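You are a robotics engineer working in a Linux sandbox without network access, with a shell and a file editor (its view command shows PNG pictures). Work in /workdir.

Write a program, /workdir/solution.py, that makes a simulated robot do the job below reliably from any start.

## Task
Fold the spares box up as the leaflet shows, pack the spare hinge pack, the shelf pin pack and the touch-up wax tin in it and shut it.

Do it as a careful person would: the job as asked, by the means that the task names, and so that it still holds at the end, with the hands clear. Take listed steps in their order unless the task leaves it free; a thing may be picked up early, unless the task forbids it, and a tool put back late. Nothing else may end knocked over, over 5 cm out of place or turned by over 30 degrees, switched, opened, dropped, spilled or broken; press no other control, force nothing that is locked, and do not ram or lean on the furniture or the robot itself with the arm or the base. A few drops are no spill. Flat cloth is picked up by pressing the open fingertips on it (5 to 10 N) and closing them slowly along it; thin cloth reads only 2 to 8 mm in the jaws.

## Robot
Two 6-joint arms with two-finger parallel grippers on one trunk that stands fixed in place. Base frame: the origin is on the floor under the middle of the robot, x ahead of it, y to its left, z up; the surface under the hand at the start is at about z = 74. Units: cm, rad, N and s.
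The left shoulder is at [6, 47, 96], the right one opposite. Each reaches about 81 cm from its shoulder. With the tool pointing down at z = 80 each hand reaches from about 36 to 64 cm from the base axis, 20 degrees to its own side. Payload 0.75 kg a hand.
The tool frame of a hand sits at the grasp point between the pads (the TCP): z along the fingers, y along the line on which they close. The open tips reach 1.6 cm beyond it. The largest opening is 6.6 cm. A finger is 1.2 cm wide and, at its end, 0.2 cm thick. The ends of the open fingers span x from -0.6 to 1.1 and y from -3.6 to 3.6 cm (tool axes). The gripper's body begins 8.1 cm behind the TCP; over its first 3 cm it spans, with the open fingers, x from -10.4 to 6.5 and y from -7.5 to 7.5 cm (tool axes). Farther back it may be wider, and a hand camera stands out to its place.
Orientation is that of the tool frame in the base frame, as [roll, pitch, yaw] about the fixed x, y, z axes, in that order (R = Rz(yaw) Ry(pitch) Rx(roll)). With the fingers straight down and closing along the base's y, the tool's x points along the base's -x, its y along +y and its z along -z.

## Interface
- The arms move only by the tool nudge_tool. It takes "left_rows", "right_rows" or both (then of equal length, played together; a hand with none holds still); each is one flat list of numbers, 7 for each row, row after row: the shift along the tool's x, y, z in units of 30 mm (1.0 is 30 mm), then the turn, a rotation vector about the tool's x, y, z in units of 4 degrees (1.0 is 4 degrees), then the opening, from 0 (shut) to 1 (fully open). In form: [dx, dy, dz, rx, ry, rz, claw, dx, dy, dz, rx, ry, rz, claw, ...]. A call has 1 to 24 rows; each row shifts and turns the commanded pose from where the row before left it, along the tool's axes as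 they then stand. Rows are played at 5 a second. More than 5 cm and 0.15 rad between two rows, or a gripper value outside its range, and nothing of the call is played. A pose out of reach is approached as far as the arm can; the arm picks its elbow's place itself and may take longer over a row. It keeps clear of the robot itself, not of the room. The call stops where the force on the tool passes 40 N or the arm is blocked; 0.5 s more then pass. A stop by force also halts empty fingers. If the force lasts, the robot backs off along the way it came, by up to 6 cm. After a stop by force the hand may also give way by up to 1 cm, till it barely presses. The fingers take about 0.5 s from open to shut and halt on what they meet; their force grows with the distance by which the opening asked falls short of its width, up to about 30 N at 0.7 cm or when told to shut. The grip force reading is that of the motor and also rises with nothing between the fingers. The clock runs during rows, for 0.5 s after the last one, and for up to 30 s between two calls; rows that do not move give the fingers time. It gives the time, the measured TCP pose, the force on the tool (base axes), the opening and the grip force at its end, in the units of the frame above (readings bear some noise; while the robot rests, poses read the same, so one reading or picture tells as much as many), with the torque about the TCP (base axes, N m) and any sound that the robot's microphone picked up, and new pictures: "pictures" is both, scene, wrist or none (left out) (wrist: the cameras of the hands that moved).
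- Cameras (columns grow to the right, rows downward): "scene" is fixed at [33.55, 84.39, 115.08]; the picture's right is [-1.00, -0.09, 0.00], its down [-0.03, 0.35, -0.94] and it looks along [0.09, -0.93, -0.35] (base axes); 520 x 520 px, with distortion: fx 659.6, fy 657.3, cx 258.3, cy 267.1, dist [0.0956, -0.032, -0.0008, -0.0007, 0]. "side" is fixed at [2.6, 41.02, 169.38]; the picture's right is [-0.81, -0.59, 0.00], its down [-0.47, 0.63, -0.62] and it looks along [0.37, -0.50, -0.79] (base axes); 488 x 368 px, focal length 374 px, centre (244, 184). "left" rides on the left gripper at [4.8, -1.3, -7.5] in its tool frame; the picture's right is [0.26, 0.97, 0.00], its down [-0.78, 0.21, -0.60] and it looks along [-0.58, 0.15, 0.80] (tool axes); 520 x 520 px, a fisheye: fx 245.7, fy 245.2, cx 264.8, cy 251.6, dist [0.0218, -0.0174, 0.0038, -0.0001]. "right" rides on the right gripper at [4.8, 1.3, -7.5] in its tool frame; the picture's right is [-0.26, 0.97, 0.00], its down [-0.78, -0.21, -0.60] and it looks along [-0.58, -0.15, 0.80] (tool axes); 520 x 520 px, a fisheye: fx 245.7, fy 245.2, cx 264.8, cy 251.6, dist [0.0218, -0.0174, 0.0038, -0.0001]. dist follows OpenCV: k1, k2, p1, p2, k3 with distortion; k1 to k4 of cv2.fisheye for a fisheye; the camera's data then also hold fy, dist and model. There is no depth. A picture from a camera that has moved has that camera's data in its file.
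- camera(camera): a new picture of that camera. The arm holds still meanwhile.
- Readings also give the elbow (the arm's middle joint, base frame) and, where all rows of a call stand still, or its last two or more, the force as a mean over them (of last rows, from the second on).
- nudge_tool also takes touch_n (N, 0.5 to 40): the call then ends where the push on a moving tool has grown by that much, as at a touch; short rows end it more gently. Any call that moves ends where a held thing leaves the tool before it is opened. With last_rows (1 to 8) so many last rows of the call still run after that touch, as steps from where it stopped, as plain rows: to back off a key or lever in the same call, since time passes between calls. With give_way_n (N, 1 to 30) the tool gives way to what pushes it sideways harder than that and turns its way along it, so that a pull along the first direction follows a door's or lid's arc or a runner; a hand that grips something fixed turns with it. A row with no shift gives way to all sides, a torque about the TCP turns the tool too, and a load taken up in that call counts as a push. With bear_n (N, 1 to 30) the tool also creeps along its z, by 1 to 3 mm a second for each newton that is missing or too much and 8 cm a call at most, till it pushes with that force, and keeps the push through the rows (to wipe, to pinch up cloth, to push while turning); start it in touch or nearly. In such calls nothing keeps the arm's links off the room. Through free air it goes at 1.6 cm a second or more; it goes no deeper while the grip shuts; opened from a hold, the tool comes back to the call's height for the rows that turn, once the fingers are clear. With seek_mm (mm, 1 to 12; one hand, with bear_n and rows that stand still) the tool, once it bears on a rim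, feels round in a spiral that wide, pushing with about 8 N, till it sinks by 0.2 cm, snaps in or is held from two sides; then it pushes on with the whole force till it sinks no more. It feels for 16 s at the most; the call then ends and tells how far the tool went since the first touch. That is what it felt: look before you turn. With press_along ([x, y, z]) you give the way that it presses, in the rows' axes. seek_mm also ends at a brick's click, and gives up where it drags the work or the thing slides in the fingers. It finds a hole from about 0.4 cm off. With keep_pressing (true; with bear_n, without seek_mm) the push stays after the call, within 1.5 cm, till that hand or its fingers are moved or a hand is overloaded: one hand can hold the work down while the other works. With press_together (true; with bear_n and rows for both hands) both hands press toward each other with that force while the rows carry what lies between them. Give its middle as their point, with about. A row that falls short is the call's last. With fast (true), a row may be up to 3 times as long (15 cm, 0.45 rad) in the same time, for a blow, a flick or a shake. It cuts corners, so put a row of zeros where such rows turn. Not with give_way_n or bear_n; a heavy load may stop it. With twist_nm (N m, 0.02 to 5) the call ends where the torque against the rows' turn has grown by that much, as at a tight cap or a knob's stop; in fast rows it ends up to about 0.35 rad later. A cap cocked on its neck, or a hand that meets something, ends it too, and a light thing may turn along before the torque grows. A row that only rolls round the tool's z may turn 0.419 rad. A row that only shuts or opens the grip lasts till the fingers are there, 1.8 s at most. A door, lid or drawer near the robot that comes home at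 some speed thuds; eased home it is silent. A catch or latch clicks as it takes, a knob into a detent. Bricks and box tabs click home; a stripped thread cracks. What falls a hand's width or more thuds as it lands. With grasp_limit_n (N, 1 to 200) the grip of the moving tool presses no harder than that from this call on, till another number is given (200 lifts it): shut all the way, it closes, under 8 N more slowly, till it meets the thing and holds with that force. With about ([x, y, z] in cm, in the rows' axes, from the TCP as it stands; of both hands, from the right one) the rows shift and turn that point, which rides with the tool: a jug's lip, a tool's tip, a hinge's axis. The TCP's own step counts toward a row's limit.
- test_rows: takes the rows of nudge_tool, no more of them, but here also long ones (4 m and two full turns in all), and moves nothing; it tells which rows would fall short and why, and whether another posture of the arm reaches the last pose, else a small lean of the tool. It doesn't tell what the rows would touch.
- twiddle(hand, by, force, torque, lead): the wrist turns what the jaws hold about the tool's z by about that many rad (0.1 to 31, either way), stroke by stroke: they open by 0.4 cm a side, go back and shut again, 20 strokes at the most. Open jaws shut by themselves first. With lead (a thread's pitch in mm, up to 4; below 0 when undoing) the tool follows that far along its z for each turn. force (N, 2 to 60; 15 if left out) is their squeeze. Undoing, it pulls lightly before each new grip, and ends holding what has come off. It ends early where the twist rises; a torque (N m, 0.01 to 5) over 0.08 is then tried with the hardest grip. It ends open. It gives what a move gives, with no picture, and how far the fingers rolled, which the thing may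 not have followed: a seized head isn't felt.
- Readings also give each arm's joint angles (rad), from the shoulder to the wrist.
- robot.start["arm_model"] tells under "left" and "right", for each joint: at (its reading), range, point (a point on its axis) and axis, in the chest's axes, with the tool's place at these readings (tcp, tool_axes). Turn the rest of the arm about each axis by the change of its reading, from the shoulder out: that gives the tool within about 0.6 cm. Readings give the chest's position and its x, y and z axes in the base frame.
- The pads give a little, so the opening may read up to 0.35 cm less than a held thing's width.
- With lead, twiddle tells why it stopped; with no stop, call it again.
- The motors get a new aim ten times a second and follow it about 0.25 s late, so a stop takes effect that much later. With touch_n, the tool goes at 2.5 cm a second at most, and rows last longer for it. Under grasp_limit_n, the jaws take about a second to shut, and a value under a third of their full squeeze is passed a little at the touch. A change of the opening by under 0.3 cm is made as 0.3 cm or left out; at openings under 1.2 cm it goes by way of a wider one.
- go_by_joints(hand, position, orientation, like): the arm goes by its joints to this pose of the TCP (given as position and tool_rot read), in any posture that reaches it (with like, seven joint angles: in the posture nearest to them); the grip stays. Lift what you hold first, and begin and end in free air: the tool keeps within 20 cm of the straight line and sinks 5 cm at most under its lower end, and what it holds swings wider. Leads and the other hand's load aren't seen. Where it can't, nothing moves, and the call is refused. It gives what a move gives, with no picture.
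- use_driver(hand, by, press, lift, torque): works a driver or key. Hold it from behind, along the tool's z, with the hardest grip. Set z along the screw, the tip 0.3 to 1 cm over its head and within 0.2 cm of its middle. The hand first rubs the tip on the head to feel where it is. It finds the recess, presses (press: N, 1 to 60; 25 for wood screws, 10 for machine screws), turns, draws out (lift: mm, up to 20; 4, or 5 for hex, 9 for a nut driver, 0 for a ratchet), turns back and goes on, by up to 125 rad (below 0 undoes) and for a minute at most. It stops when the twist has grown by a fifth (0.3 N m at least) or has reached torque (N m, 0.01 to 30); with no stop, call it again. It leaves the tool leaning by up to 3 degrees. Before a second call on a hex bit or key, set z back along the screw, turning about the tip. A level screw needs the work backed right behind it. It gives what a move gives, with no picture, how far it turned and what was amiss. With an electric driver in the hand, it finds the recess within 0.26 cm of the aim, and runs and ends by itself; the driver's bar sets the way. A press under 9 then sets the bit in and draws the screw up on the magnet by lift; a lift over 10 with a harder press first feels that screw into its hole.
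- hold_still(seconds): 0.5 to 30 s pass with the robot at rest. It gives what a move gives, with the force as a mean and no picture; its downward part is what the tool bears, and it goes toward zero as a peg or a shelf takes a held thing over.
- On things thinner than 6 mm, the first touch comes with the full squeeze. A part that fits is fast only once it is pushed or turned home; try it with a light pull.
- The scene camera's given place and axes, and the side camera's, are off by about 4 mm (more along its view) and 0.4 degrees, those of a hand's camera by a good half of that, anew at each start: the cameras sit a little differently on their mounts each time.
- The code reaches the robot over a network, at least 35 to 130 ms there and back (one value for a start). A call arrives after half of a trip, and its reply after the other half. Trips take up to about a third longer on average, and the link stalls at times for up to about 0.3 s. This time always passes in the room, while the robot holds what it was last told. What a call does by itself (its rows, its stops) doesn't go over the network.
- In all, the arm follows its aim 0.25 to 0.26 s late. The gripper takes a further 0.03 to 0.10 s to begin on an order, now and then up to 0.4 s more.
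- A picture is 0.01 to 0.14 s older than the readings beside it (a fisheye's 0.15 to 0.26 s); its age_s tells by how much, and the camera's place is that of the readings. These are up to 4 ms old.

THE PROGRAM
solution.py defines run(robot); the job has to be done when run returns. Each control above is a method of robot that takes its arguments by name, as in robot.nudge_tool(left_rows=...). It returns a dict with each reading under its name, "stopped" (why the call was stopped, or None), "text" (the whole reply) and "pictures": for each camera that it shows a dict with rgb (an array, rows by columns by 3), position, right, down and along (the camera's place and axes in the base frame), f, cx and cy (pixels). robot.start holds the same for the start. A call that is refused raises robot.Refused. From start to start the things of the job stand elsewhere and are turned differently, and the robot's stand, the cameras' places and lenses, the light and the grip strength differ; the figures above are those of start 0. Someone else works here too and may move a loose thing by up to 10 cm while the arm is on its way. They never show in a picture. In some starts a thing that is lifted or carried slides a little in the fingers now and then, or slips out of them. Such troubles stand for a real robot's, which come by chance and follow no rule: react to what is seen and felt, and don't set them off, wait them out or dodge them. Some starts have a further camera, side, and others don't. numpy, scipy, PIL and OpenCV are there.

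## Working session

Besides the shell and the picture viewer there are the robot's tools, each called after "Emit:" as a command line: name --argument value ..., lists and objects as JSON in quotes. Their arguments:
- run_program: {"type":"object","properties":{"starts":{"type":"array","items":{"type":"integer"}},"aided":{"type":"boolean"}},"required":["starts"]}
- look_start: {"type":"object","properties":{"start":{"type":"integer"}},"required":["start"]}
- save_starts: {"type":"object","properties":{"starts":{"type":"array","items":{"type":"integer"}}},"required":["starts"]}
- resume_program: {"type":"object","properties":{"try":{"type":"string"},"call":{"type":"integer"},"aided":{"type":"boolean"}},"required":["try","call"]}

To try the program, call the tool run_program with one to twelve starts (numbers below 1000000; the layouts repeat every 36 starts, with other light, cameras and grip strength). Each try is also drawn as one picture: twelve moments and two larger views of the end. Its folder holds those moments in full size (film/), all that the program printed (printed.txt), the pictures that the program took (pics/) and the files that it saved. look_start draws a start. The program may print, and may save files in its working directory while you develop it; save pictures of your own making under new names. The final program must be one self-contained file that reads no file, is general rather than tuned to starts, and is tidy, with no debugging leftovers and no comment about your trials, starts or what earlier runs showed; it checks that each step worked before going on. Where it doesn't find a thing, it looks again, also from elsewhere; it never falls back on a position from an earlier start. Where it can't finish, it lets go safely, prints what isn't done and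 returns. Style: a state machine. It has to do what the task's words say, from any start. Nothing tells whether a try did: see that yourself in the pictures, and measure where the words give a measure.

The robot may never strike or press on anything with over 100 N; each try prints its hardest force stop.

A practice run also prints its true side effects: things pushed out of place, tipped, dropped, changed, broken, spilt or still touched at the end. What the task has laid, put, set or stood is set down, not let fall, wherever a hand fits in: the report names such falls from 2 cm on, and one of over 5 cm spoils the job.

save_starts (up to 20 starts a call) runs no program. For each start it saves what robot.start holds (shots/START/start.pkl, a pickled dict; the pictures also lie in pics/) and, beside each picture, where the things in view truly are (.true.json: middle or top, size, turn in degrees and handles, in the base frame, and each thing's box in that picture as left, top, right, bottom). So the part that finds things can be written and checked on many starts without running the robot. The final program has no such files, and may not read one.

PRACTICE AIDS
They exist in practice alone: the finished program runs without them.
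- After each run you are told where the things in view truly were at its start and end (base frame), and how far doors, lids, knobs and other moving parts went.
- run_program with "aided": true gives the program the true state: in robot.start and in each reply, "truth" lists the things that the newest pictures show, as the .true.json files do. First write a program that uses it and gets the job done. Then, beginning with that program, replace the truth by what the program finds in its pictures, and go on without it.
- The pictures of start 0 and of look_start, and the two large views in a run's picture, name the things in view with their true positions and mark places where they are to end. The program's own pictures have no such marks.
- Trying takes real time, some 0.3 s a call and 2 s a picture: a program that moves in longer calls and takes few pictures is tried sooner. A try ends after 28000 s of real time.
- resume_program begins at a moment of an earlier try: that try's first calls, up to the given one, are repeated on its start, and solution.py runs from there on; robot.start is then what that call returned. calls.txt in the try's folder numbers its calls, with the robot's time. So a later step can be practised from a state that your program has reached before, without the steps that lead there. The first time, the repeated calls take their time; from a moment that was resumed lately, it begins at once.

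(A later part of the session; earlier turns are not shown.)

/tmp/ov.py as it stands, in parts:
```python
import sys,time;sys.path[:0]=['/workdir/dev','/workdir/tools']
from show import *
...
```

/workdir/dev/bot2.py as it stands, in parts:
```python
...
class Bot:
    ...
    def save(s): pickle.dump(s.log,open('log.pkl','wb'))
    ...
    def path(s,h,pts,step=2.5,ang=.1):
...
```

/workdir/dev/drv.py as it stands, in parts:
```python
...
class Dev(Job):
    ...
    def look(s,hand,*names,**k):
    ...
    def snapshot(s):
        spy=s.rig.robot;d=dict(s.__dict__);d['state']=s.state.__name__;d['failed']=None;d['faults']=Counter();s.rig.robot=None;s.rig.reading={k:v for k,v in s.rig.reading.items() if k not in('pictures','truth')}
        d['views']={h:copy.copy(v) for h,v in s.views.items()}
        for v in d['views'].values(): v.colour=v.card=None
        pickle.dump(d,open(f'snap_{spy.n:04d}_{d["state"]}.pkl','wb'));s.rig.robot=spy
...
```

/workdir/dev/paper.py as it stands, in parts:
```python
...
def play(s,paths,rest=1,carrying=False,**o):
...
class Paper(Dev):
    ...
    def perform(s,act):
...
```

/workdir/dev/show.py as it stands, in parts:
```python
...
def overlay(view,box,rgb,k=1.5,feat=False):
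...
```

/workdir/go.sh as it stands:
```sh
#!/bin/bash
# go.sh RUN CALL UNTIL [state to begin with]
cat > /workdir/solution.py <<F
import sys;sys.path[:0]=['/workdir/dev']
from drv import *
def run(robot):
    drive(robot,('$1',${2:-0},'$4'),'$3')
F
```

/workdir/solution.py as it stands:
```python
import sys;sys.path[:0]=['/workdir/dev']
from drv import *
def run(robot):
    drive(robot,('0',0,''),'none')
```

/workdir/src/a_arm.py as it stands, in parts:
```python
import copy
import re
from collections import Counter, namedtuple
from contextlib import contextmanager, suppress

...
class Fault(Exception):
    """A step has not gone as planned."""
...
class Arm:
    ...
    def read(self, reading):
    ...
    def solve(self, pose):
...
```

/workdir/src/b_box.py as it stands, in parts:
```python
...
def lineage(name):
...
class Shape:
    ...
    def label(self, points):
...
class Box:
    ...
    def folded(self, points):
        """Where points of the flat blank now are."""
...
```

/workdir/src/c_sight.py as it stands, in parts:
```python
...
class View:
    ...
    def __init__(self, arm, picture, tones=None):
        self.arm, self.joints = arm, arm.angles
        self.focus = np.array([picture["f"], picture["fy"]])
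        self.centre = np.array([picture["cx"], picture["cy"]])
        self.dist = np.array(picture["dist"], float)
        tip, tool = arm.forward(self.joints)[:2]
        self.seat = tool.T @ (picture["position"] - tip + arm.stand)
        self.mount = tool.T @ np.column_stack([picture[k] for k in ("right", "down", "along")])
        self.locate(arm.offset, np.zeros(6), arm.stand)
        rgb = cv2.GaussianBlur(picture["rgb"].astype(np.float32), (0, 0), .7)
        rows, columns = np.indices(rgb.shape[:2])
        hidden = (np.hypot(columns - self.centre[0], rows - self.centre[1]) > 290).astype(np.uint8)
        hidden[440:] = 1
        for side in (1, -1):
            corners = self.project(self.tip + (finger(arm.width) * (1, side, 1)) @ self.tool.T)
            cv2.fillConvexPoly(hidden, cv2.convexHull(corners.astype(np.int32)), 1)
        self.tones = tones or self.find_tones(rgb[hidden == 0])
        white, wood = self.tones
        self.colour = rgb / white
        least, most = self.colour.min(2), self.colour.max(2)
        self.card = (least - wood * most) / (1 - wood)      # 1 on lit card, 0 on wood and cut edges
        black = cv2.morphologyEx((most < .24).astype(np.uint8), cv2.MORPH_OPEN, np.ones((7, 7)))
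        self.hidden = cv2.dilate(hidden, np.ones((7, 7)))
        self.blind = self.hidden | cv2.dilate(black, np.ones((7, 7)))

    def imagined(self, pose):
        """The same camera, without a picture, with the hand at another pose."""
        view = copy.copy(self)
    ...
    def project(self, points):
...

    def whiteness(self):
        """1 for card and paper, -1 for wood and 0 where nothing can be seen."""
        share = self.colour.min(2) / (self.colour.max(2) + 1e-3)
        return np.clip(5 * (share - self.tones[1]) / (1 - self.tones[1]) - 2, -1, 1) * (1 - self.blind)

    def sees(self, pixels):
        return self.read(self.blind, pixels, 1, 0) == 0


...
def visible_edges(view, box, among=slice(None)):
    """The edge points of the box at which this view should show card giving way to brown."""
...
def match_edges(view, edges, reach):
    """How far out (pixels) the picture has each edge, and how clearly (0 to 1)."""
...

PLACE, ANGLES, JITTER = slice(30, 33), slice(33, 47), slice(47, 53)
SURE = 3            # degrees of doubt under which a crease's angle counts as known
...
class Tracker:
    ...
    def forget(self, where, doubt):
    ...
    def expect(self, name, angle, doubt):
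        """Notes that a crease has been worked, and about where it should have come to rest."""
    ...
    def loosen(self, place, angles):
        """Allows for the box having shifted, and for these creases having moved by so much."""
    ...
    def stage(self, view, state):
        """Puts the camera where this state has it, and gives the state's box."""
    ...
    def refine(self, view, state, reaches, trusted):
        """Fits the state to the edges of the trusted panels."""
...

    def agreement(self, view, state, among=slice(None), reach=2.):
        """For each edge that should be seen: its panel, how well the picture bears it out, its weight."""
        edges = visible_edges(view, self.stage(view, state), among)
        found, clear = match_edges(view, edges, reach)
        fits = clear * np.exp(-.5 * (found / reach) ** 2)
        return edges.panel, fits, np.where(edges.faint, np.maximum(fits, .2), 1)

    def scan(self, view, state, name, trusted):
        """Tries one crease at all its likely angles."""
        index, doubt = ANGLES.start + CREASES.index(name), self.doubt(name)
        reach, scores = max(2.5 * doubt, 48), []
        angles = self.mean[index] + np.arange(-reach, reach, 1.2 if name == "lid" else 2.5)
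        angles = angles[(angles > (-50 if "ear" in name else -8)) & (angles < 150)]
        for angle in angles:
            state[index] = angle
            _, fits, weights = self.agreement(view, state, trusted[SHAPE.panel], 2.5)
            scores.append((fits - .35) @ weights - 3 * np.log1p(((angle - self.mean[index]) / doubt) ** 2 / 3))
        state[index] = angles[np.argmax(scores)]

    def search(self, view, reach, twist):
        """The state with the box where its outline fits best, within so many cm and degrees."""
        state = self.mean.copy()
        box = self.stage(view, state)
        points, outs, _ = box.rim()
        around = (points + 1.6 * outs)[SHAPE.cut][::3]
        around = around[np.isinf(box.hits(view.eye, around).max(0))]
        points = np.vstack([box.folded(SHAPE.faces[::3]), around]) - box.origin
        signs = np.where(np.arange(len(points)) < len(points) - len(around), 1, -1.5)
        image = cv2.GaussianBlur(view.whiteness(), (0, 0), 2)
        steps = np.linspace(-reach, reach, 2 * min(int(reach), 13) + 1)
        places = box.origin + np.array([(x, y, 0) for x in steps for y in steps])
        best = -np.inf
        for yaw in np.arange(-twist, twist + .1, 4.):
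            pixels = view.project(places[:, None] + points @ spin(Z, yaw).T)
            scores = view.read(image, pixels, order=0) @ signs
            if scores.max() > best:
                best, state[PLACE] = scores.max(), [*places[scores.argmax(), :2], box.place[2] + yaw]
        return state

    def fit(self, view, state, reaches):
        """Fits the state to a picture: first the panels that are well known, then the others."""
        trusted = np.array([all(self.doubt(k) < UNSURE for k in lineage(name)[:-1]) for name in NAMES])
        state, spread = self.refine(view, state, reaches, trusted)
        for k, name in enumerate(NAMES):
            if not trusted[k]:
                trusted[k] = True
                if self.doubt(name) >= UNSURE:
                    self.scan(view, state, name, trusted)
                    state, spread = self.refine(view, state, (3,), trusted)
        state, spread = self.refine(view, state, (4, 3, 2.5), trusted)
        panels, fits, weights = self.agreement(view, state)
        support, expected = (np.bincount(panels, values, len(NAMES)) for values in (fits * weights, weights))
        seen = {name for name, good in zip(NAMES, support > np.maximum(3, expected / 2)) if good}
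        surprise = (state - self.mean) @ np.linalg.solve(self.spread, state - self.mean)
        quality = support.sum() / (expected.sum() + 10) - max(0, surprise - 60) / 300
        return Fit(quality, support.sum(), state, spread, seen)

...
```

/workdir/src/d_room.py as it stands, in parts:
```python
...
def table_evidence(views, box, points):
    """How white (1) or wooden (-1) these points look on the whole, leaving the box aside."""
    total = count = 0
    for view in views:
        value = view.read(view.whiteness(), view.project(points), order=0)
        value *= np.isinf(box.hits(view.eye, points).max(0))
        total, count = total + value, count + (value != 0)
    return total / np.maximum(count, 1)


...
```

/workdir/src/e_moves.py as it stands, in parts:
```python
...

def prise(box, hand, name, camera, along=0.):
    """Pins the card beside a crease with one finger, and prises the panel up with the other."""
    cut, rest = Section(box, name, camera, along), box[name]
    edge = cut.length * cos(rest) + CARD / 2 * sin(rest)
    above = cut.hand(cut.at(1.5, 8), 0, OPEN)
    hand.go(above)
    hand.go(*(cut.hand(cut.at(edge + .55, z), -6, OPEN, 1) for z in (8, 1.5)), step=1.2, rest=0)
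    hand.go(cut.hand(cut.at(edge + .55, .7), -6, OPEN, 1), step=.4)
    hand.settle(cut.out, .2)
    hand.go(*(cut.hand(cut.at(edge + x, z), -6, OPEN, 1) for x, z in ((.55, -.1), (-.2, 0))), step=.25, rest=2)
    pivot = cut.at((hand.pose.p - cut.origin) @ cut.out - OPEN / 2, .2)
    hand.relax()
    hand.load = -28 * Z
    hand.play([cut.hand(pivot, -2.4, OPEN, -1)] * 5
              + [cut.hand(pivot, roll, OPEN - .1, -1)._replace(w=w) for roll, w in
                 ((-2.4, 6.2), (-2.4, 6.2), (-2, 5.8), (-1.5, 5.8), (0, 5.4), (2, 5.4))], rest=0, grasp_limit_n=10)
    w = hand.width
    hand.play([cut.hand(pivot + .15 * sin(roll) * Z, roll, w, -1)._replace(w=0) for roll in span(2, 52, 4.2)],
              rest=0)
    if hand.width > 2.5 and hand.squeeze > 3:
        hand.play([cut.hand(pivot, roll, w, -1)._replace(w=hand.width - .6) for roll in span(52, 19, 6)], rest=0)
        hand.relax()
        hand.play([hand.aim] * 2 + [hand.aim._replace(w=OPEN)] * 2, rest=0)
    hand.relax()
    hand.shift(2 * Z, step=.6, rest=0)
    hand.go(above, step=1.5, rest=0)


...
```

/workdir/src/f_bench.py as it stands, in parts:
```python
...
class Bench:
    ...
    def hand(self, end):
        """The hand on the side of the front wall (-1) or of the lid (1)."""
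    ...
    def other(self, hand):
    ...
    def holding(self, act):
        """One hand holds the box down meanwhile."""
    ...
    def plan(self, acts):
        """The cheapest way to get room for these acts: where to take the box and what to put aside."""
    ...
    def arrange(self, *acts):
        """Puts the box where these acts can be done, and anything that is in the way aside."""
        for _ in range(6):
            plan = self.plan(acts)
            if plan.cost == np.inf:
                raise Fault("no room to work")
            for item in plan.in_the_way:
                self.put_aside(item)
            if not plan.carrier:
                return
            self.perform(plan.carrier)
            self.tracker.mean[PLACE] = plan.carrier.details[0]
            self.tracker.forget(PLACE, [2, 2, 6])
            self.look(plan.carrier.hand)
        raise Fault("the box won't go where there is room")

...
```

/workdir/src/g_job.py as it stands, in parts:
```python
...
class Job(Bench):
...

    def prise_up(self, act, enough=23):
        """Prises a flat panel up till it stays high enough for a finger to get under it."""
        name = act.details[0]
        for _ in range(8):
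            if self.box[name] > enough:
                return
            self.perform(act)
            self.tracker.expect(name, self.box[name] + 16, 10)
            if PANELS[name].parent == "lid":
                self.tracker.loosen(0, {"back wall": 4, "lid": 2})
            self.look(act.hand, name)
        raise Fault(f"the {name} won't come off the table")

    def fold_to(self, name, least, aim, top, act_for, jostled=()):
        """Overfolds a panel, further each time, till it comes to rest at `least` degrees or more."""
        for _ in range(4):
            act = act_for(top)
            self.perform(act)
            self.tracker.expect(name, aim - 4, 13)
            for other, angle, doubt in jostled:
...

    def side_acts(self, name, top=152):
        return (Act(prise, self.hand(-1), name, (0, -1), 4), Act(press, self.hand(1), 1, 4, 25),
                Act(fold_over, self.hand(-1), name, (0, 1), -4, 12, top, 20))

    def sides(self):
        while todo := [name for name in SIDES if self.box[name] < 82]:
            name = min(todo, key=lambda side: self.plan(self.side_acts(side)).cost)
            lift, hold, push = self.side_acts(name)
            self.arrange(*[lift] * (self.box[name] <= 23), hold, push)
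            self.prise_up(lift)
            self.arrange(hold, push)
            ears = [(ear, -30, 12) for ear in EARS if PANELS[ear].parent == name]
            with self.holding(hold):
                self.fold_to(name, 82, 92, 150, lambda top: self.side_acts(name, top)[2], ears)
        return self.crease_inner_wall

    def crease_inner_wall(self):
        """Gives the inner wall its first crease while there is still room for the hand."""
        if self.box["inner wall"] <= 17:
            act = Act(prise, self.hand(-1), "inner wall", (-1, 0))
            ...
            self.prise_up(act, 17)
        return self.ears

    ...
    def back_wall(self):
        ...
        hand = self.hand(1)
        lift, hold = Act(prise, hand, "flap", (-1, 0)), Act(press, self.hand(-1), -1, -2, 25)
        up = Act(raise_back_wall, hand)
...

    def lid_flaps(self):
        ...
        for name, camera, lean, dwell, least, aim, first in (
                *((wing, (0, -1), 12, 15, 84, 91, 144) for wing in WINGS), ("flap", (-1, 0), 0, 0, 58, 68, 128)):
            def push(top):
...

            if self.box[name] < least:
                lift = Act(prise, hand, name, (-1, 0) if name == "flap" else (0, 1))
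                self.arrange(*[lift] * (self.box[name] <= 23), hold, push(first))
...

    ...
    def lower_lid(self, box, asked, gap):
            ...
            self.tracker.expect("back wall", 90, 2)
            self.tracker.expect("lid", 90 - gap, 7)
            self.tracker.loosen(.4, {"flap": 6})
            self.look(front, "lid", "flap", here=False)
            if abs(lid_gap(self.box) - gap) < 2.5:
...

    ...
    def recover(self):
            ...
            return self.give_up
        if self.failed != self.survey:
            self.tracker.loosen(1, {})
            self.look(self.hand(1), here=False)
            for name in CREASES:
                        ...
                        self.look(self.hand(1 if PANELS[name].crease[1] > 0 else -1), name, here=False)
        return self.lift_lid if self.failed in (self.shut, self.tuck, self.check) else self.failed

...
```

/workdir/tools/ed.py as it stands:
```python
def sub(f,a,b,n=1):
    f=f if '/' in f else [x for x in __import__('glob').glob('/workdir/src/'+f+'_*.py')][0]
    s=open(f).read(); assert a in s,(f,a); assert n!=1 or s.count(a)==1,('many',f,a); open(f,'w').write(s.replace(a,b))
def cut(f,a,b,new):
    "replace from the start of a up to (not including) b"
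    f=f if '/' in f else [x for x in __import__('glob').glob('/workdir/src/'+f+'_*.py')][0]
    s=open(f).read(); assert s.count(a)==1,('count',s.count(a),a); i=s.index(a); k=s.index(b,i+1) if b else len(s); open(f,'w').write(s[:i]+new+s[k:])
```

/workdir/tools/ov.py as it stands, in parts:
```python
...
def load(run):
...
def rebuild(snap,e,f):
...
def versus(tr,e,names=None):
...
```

View /workdir/v/ov.png

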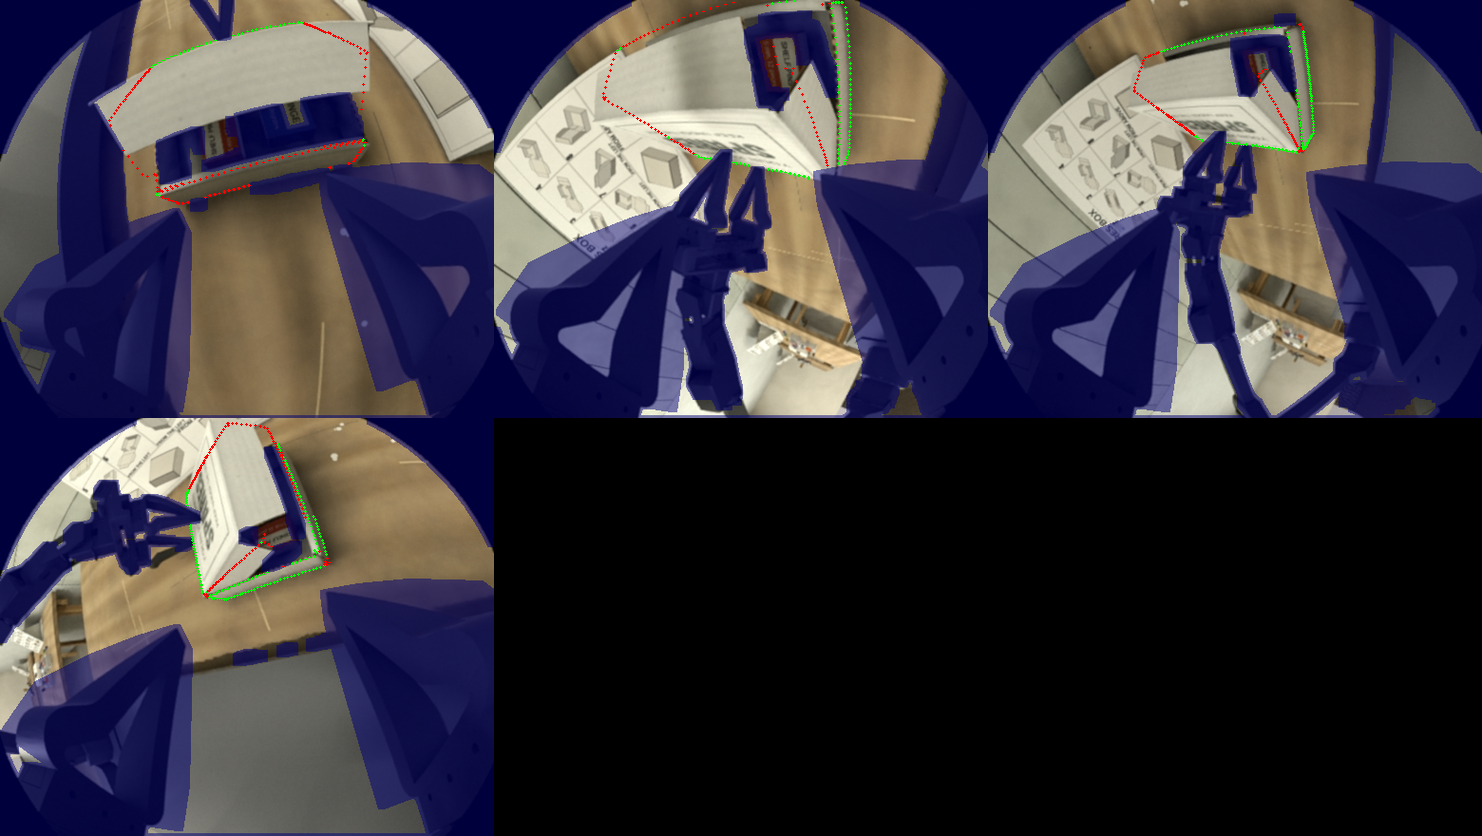

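```bash
cd /workdir && python3 tools/reg.py 072_start32 072_start10 2>&1 | cut -c1-250; PYTHONPATH=tools python3 - <<'E'
from ed import *
sub('a','''import copy
import re
''','''import copy
import itertools
import re
''')
cut('c','''    def scan(self, view, state, name, trusted):''','''    def search(self''','''    def scan(self, view, state, names, trusted):
        """Tries one crease at all its likely angles, or two together more coarsely."""
        index = [ANGLES.start + CREASES.index(name) for name in names]
        doubts, grids, coarse = np.array([self.doubt(name) for name in names]), [], 1.7 ** (len(names) - 1)
        for name, mean, doubt in zip(names, self.mean[index], doubts):
            reach = max(2.5 * doubt, 48)
            angles = mean + np.arange(-reach, reach, coarse * (1.3 if name == "lid" else 2.5))
            grids.append(angles[(angles > (-50 if "ear" in name else -8))
                                & (angles < (100 if name in ("back wall", "lid") else 150))])

        def score(angles):
            state[index] = angles
            _, fits, weights = self.agreement(view, state, trusted[SHAPE.panel], 2.5 * coarse)
            return (fits - .35) @ weights - 3 * np.log1p(((angles - self.mean[index]) / doubts) ** 2 / 3).sum()

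        state[index] = max(itertools.product(*grids), key=score)

''')
cut('c','''        trusted = np.array([all(self.doubt(k) < UNSURE''','''        state, spread = self.refine(view, state, (4, 3, 2.5), trusted)''','''        def placed():
            return np.array([not set(lineage(name)) & set(doubtful) for name in NAMES])

        doubtful = [name for name in CREASES if self.doubt(name) >= UNSURE]
        state, spread = self.refine(view, state, reaches, placed())
        while doubtful:
            names = [doubtful.pop(0)]
            if names == ["back wall"] and "lid" in doubtful:
                names.append(doubtful.pop(doubtful.index("lid")))
            self.scan(view, state, names, placed())
            state, spread = self.refine(view, state, (3,), placed())
''')
sub('c','''(4, 3, 2.5), trusted)''','''(4, 3, 2.5), placed())''')
sub('g','''            self.tracker.loosen(.4, {"flap": 6})
''','''            self.tracker.loosen(.4, {"flap": 2})
''')
sub('g','''(wing, (0, -1), 12, 15, 84, 91, 144)''','''(wing, (0, -1), 12, 15, 90, 96, 149)''')
sub('g','''        if self.failed != self.survey:
            self.tracker.loosen(1, {})
''','''        shutting = self.failed in (self.shut, self.tuck, self.check)
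        if self.failed != self.survey:
            self.tracker.loosen(1, {"back wall": 30, "lid": 30} if shutting else {})
''')
sub('g','''        return self.lift_lid if self.failed in (self.shut, self.tuck, self.check) else self.failed''','''        return self.lift_lid if shutting else self.failed''')
E
python3 tools/reg.py 072_start32 072_start10 2>&1 | cut -c1-250
```

```text
072_start32 149 q 0.70 sd [0.09 0.11 0.38] angles rms 1.9 bad 427:0.45 433:0.55 455:0.42 684:0.00 690:0.00 710:0.30 816:0.32 835:0.10 839:0.22 842:0.34 845:0.10 850:0.37 854:0.22 857:0.54 860:0.54 867:0.30 870:0.10 873:0.31 877:0.14 882:0.39 886:0.21
072_start10 134 q 0.76 sd [0.07 0.1  0.36] angles rms 0.9 bad 256:0.50 578:0.47 690:0.00 693:0.00 697:0.00 709:0.00 715:0.00 731:0.55 826:0.41 848:0.39 851:0.45 858:0.21 862:0.28 865:0.39
072_start32 149 q 0.71 sd [0.09 0.11 0.39] angles rms 4.1 bad 427:0.45 433:0.55 455:0.42 684:0.00 690:0.00 710:0.30 816:0.29 835:0.10 839:0.22 842:0.34 845:0.10 854:0.47 857:0.54 860:0.54 867:0.29 870:0.10 873:0.31 877:0.08 886:0.46 893:0.17 897:0.09
072_start10 134 q 0.76 sd [0.07 0.1  0.36] angles rms 0.9 bad 256:0.50 578:0.47 690:0.00 693:0.00 697:0.00 709:0.00 715:0.00 731:0.55 826:0.41 851:0.44 858:0.21 862:0.40 868:0.53
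```

```bash
cd /workdir && cat > /tmp/t1.py <<'E'
import sys;sys.path[:0]=['/workdir/tools']
from ov import *
snap,P=load('072_start32');ims=[]
for c in (816,820,823,826,835,839,842,845,850,854,857,860):
    e,f=P[c];tr,v,rgb=rebuild(snap,e,f);tr.forget([ANGLES.start+CREASES.index('flap')],2.5)
    if c>830: tr.loosen(0,{'back wall':30,'lid':30})
    t=time.time();ok=tr.see(v,13);print(c,ok,'q%.2f'%tr.quality,versus(tr,e),'%.1fs'%(time.time()-t))
    if c in(816,835,839,845,854,860):ims.append(overlay(v,tr.stage(v,tr.mean),rgb,.95))
n=3;w,h=ims[0].size;S=Image.new('RGB',(w*n,h*((len(ims)+n-1)//n)))
for k,im in enumerate(ims):S.paste(im,(k%n*w,k//n*h))
S.save('/workdir/v/ov.png')
E
python3 /tmp/t1.py | sed 's/top=[^ ]* in=[^ ]*//; s/[nf]fe=[^ ]*//g'
```

```text
816 False q0.53  lid=62(7)/53   e0.5,0.5,0 2.1s
820 True q0.75  lid=93(2)/52 flap=71(2)/67   e0.6,0.5,-0 0.5s
823 True q0.65    e0.7,0.3,1 1.4s
826 True q0.64    e0.8,0.3,1 1.4s
835 True q0.60  bw=90(30)/54 lid=30(10)/34  nbe=90(2)/87  e0.7,0.5,-0 14.9s
839 True q0.66  bw=90(30)/73 lid=41(5)/41   e0.8,0.2,0 18.8s
842 True q0.74  bw=90(30)/46  nbe=90(2)/87  e0.8,0.2,-0 6.5s
845 True q0.81  bw=90(30)/46 lid=81(5)/31  nbe=90(2)/87  e0.7,0.1,-0 4.0s
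850 True q0.62  bw=90(30)/46 lid=94(2)/31  nbe=90(2)/87  e0.7,0.3,-0 11.2s
854 True q0.67  bw=90(30)/46 lid=62(31)/31  nbe=90(2)/87  e0.8,0.2,-0 11.6s
857 True q0.74  lid=62(31)/31  nbe=90(2)/87  e0.8,0.3,-0 6.3s
860 True q0.76  lid=62(31)/31  nbe=90(2)/87  e0.7,0.3,-0 4.8s
```

View /workdir/v/ov.png

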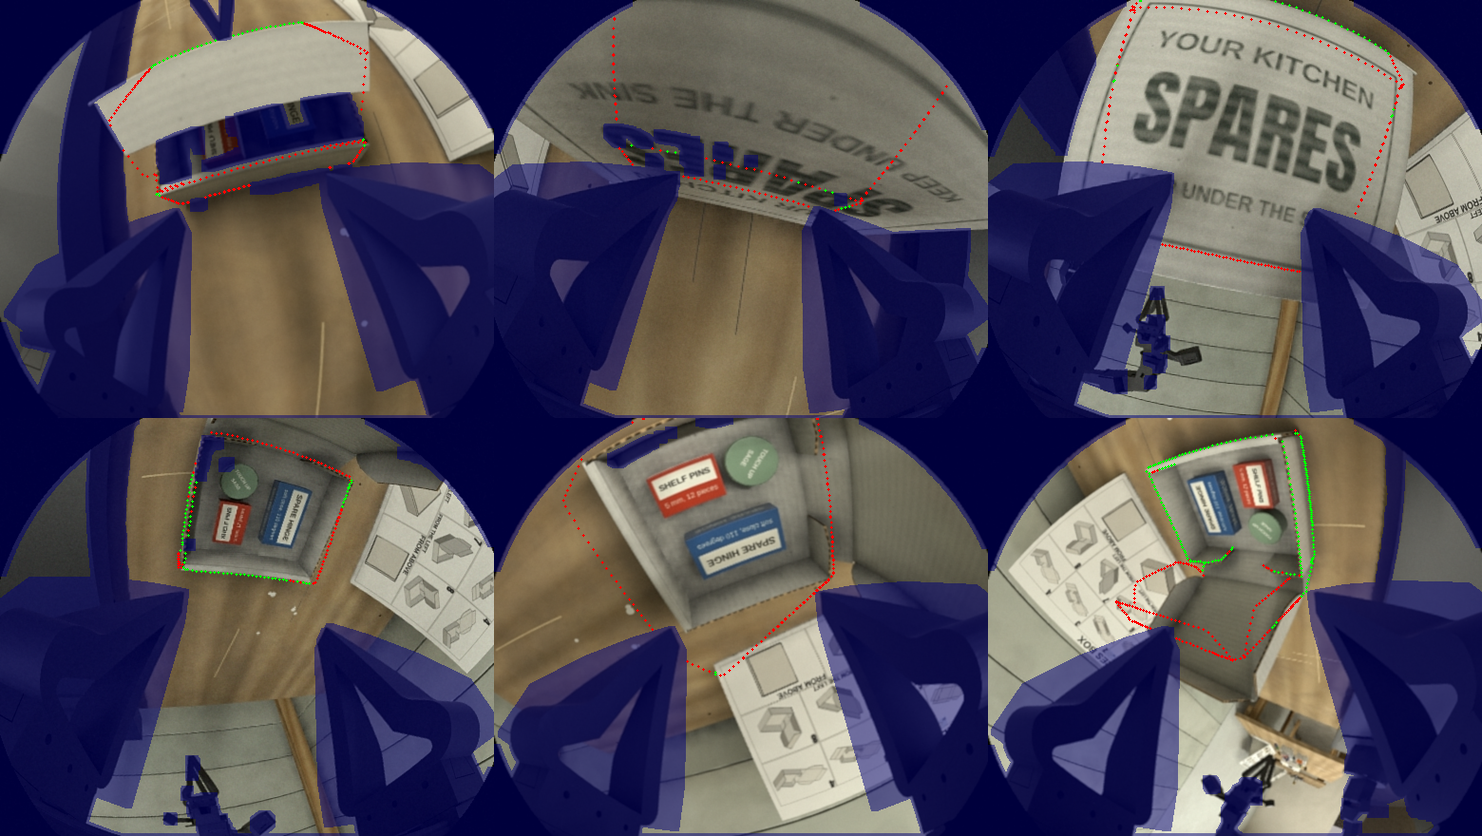

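```bash
cd /workdir && PYTHONPATH=tools python3 - <<'E'
from ed import *
cut('c','''    def scan(self, view, state, names, trusted):''','''    def search(self''','''    def scan(self, view, state, names, trusted):
        """Tries one crease at all its likely angles, or two together more coarsely."""
        index = [ANGLES.start + CREASES.index(name) for name in names]
        doubts, grids, coarse = np.array([self.doubt(name) for name in names]), [], 1.7 ** (len(names) - 1)
        for name, mean, doubt in zip(names, self.mean[index], doubts):
            reach, most = (3 * doubt, 100) if name in ("back wall", "lid") else (max(2.5 * doubt, 48), 150)
            angles = np.arange(mean - reach, mean + reach, coarse * (1.3 if name == "lid" else 2.5))
            grids.append(angles[(angles > (-50 if "ear" in name else -8)) & (angles < most)])
        faces = SHAPE.faces[(MOVES[NAMES.index(names[0])] & trusted)[SHAPE.label(SHAPE.faces)]]

        def score(angles):
            state[index] = angles
            box = self.stage(view, state)
            _, fits, weights = agreement(view, box, trusted[SHAPE.panel], 2.5 * coarse)
            return ((fits - .35) @ weights - 1.5 * view.off_card(box.folded(faces)).sum()
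                    - 3 * np.log1p(((angles - self.mean[index]) / doubts) ** 2 / 3).sum())

        state[index] = max(itertools.product(*grids), key=score)

''')
cut('c','''    def agreement(self, view, state''','''    def scan(''','')
sub('c','''PLACE, ANGLES, JITTER = ''','''def agreement(view, box, among=slice(None), reach=2.):
    """For each edge that should be seen: its panel, how well the picture bears it out, its weight."""
    edges = visible_edges(view, box, among)
    found, clear = match_edges(view, edges, reach)
    fits = clear * np.exp(-.5 * (found / reach) ** 2)
    return edges.panel, fits, np.where(edges.faint, np.maximum(fits, .2), 1)


PLACE, ANGLES, JITTER = ''')
sub('c','''self.agreement(view, state)''','''agreement(view, self.stage(view, state))''')
cut('c','''    def whiteness(self):''','''    def sees(self''','''    def off_card(self, points):
        """Which of these points the picture shows in the colour of wood or of an item."""
        return self.read(self.whiteness, self.project(points), order=0) < -.5

''')
sub('c','''        self.blind = self.hidden | cv2.dilate(black, np.ones((7, 7)))
''','''        self.blind = self.hidden | cv2.dilate(black, np.ones((7, 7)))
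        # 1 for card and paper, -1 for wood and 0 where nothing can be seen
        self.whiteness = np.clip(5 * (least / (most + 1e-3) - wood) / (1 - wood) - 2, -1, 1) * (1 - self.blind)
''')
sub('g','''            self.tracker.expect("lid", 90 - gap, 7)
''','''            self.tracker.expect("lid", 87 - gap, 6)
''')
cut('g','''        shutting = self.failed in''','''            self.look(self.hand(1), here=False)''','''        if self.failed in (self.tuck, self.check):
            self.tracker.expect("back wall", 55, 12)
            self.tracker.expect("lid", 35, 10)
        if self.failed != self.survey:
            self.tracker.loosen(1, {})
''')
sub('g','''        return self.lift_lid if shutting else self.failed''','''        return self.lift_lid if self.failed in (self.shut, self.tuck, self.check) else self.failed''')
E
sed -i 's/whiteness()/whiteness/g' src/*.py; sed -i 's/v.colour=v.card=None/v.colour=v.card=v.whiteness=None/' dev/drv.py; grep -n "agreement" dev/*.py tools/*.py | head -3
sed -i "s/if c>830: tr.loosen(0,{'back wall':30,'lid':30})/tr.expect('lid',59,6)\n    if c>830: tr.expect('back wall',55,12);tr.expect('lid',35,10)/" /tmp/t1.py; python3 /tmp/t1.py | sed 's/top=[^ ]* in=[^ ]*//; s/[nf]fe=[^ ]*//g'; python3 tools/reg.py 072_start20 072_start10 071_start21 2>&1 | cut -c1-250
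```

```text
816 False q0.54  lid=59(6)/53   e0.5,0.5,0 1.7s
820 True q0.65  lid=59(6)/52   e0.6,0.4,-0 1.6s
823 True q0.69    e0.7,0.4,1 1.7s
826 True q0.68    e0.7,0.4,1 1.7s
835 True q0.59  bw=55(12)/54 lid=33(6)/34  nbe=90(2)/87  e0.7,0.3,-0 9.3s
839 True q0.65  bw=55(12)/73 lid=44(5)/41   e0.8,-0.0,0 9.3s
842 True q0.74  bw=55(12)/46  nbe=90(2)/87  e0.8,0.2,-0 2.5s
845 True q0.72  lid=35(10)/31  nbe=90(2)/87  e0.8,0.2,-0 2.6s
850 True q0.65  lid=35(10)/31  nbe=90(2)/87  e0.7,0.3,-0 9.8s
854 True q0.78  bw=45(5)/46 lid=35(10)/31   e0.8,0.3,0 3.2s
857 True q0.74  lid=35(10)/31  nbe=90(1)/87  e0.8,0.3,-0 3.4s
860 True q0.76  lid=35(10)/31  nbe=90(2)/87  e0.7,0.3,-0 2.8s
072_start20 130 q 0.76 sd [0.13 0.2  0.38] angles rms 0.7 bad 253:0.50 391:0.39 615:0.44 718:0.00 721:0.00 724:0.00 759:0.08 804:0.46
072_start10 134 q 0.76 sd [0.07 0.1  0.36] angles rms 0.9 bad 256:0.50 578:0.47 690:0.00 693:0.00 697:0.00 709:0.00 715:0.00 731:0.55 826:0.31 851:0.45 858:0.21 862:0.40
071_start21 169 q 0.75 sd [0.14 0.09 0.25] angles rms 0.7 bad 284:0.44 341:0.53 425:0.47 502:0.39 524:0.35 541:0.48 710:0.47 842:0.00 848:0.00 863:0.42 866:0.41 870:0.00 881:0.00 887:0.00 905:0.00 994:0.55 998:0.42 1029:0.25
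```

```bash
cd /workdir && PYTHONPATH=tools python3 - <<'E'
from ed import *
cut('c','''        panels, fits, weights = agreement(view, self.stage(view, state))''','''        return Fit(''','''        box = self.stage(view, state)
        panels, fits, weights = agreement(view, box)
        support, expected = (np.bincount(panels, values, len(NAMES)) for values in (fits * weights, weights))
        seen = {name for group in (np.eye(len(NAMES)), MOVES)
                for name, good in zip(NAMES, group @ support > np.maximum(3, group @ expected / 2)) if good}
        surprise = (state - self.mean) @ np.linalg.solve(self.spread, state - self.mean)
        lid = box.folded(SHAPE.faces[SHAPE.label(SHAPE.faces) == NAMES.index("lid")])
        quality = (support.sum() / (expected.sum() + 10) - max(0, surprise - 60) / 300
                   - max(0, 2 * view.off_card(lid).mean() - .1))
''')
E
python3 /tmp/t1.py | sed 's/top=[^ ]* in=[^ ]*//; s/[nf]fe=[^ ]*//g'; python3 tools/reg.py 072_start20 072_start10 071_start21 2>&1 | cut -c1-250
```

```text
816 False q0.54  lid=59(6)/53   e0.5,0.5,0 1.7s
820 True q0.65  lid=59(6)/52   e0.6,0.4,-0 1.7s
823 True q0.69    e0.7,0.4,1 1.6s
826 True q0.68    e0.7,0.4,1 1.6s
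835 True q0.59  bw=55(7)/54 lid=33(6)/34  nbe=90(2)/87  e0.7,0.3,-0 9.6s
839 True q0.65  bw=70(5)/73 lid=44(5)/41   e0.8,-0.0,0 9.2s
842 True q0.74   nbe=90(2)/87  e0.8,0.2,-0 2.7s
845 True q0.72  lid=30(5)/31  nbe=90(2)/87  e0.8,0.2,-0 2.7s
850 True q0.65  lid=30(5)/31  nbe=90(2)/87  e0.7,0.3,-0 9.0s
854 True q0.78  bw=45(5)/46 lid=32(5)/31   e0.8,0.3,0 3.2s
857 True q0.74   nbe=90(1)/87  e0.8,0.3,-0 3.2s
860 True q0.76   nbe=90(2)/87  e0.7,0.3,-0 3.3s
072_start20 130 q 0.76 sd [0.13 0.2  0.38] angles rms 0.7 bad 253:0.50 391:0.39 615:0.44 718:0.00 721:0.00 724:0.00 759:0.08 804:0.46
072_start10 134 q 0.76 sd [0.07 0.1  0.36] angles rms 0.9 bad 256:0.50 578:0.47 690:0.00 693:0.00 697:0.00 709:0.00 715:0.00 731:0.55 826:0.31 851:0.45 858:0.21 862:0.40
071_start21 169 q 0.75 sd [0.14 0.09 0.25] angles rms 0.7 bad 284:0.44 341:0.53 425:0.47 502:0.39 524:0.35 541:0.48 710:0.47 842:0.00 848:0.00 863:0.42 866:0.41 870:0.00 881:0.00 887:0.00 905:0.00 994:0.55 998:0.42 1029:0.25
```

```bash
cd /workdir && PYTHONPATH=tools python3 - <<'E'
from ed import *
sub('e','''def prise(box, hand, name, camera, along=0.):
    """Pins the card beside a crease with one finger, and prises the panel up with the other."""''','''def prise(box, hand, name, camera, along, dip):
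    """Pins the card beside a crease with one finger, and prises the panel up with the other.

    Rolled back by `dip` degrees, the hand has one tip on the card and the other on the table.
    """''')
sub('e','''    hand.play([cut.hand(pivot, -2.4, OPEN, -1)] * 5
              + [cut.hand(pivot, roll, OPEN - .1, -1)._replace(w=w) for roll, w in
                 ((-2.4, 6.2), (-2.4, 6.2), (-2, 5.8), (-1.5, 5.8), (0, 5.4), (2, 5.4))], rest=0, grasp_limit_n=10)
''','''    pinch = [cut.hand(pivot, roll, OPEN - .1, -1)._replace(w=w) for roll, w in
             ((-dip, 6.2), (-dip, 6.2), (.4 - dip, 5.8), (.9 - dip, 5.8), (0, 5.4), (2, 5.4))]
    hand.play([cut.hand(pivot, -dip, OPEN, -1)] * 5 + pinch, rest=0, grasp_limit_n=10)
''')
cut('g','''    def prise_up(self, act, enough=23):''','''    def fold_to(''','''    def prising(self, name, dip=2.4):
        end = 1 if PANELS[name].parent == "lid" else -1
        camera = (0, end) if name in SIDES + WINGS else (-1, 0)
        return Act(prise, self.hand(end), name, camera, 4 * (name in SIDES), dip)

    def prise_up(self, name, enough, *then):
        """Prises a panel up till it stays this high, then makes room for the acts that follow."""
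        if self.box[name] <= enough:
            self.arrange(self.prising(name), *then)
        dips = itertools.cycle((3.1, 2.4, 3.6, 1.9))
        act = self.prising(name)
        for _ in range(9):
            before = self.box[name]
            if before > enough:
                self.arrange(*then)
                return
            self.perform(act)
            self.tracker.expect(name, before + 16, 10)
            if PANELS[name].parent == "lid":
                self.tracker.loosen(0, {"back wall": 4, "lid": 2})
            self.look(act.hand, name)
            if self.box[name] < before + 5:
                act = self.prising(name, next(dips))
        raise Fault(f"the {name} won't come off the table")

''')
cut('g','''    def side_acts(self''','''            ears = [(ear''','''    def side_acts(self, name, top=152):
        return Act(press, self.hand(1), 1, 4, 25), Act(fold_over, self.hand(-1), name, (0, 1), -4, 12, top, 20)

    def sides(self):
        while todo := [name for name in SIDES if self.box[name] < 82]:
            name = min(todo, key=lambda side: self.plan([self.prising(side), *self.side_acts(side)]).cost)
            hold, push = self.side_acts(name)
            self.prise_up(name, 23, hold, push)
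''')
sub('g','''self.side_acts(name, top)[2], ears)''','''self.side_acts(name, top)[1], ears)''')
cut('g','''        if self.box["inner wall"] <= 17:''','''        return self.ears''','''        self.prise_up("inner wall", 17)
''')
cut('g','''        lift, hold = Act(prise, hand, "flap", (-1, 0))''','''        with self.holding(hold):
            self.perform(up)''','''        hold, up = Act(press, self.hand(-1), -1, -2, 25), Act(raise_back_wall, hand)
        self.prise_up("flap", 10, hold, up)
''')
cut('g','''                lift = Act(prise, hand, name, (-1, 0) if''','''                with self.holding(hold):
                    self.tracker.expect("back wall", 0, 1)
                    self.tracker.expect("lid", 0, 1)''','''                self.prise_up(name, 23, hold, push(first))
''')
sub('f','''        """Puts the box where these acts can be done, and anything that is in the way aside."""
        for _ in range(6):''','''        """Puts the box where these acts can be done, and anything that is in the way aside."""
        if not acts:
            return
        for _ in range(6):''')
E
python3 dev/paper.py 072_start10 2>&1 | tail -5; ./go.sh 0 0 none
```

```text
   !! break_wall_top hands 0.6
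#430 slide r [38.2 -6.  -4. ] 0 -8.3
   !! fold_over hands 1.5
#521 aside spare hinge pack
   end #674 t=1436 pics 114 cpu 18 [38.2 -6.  -4. ]
```

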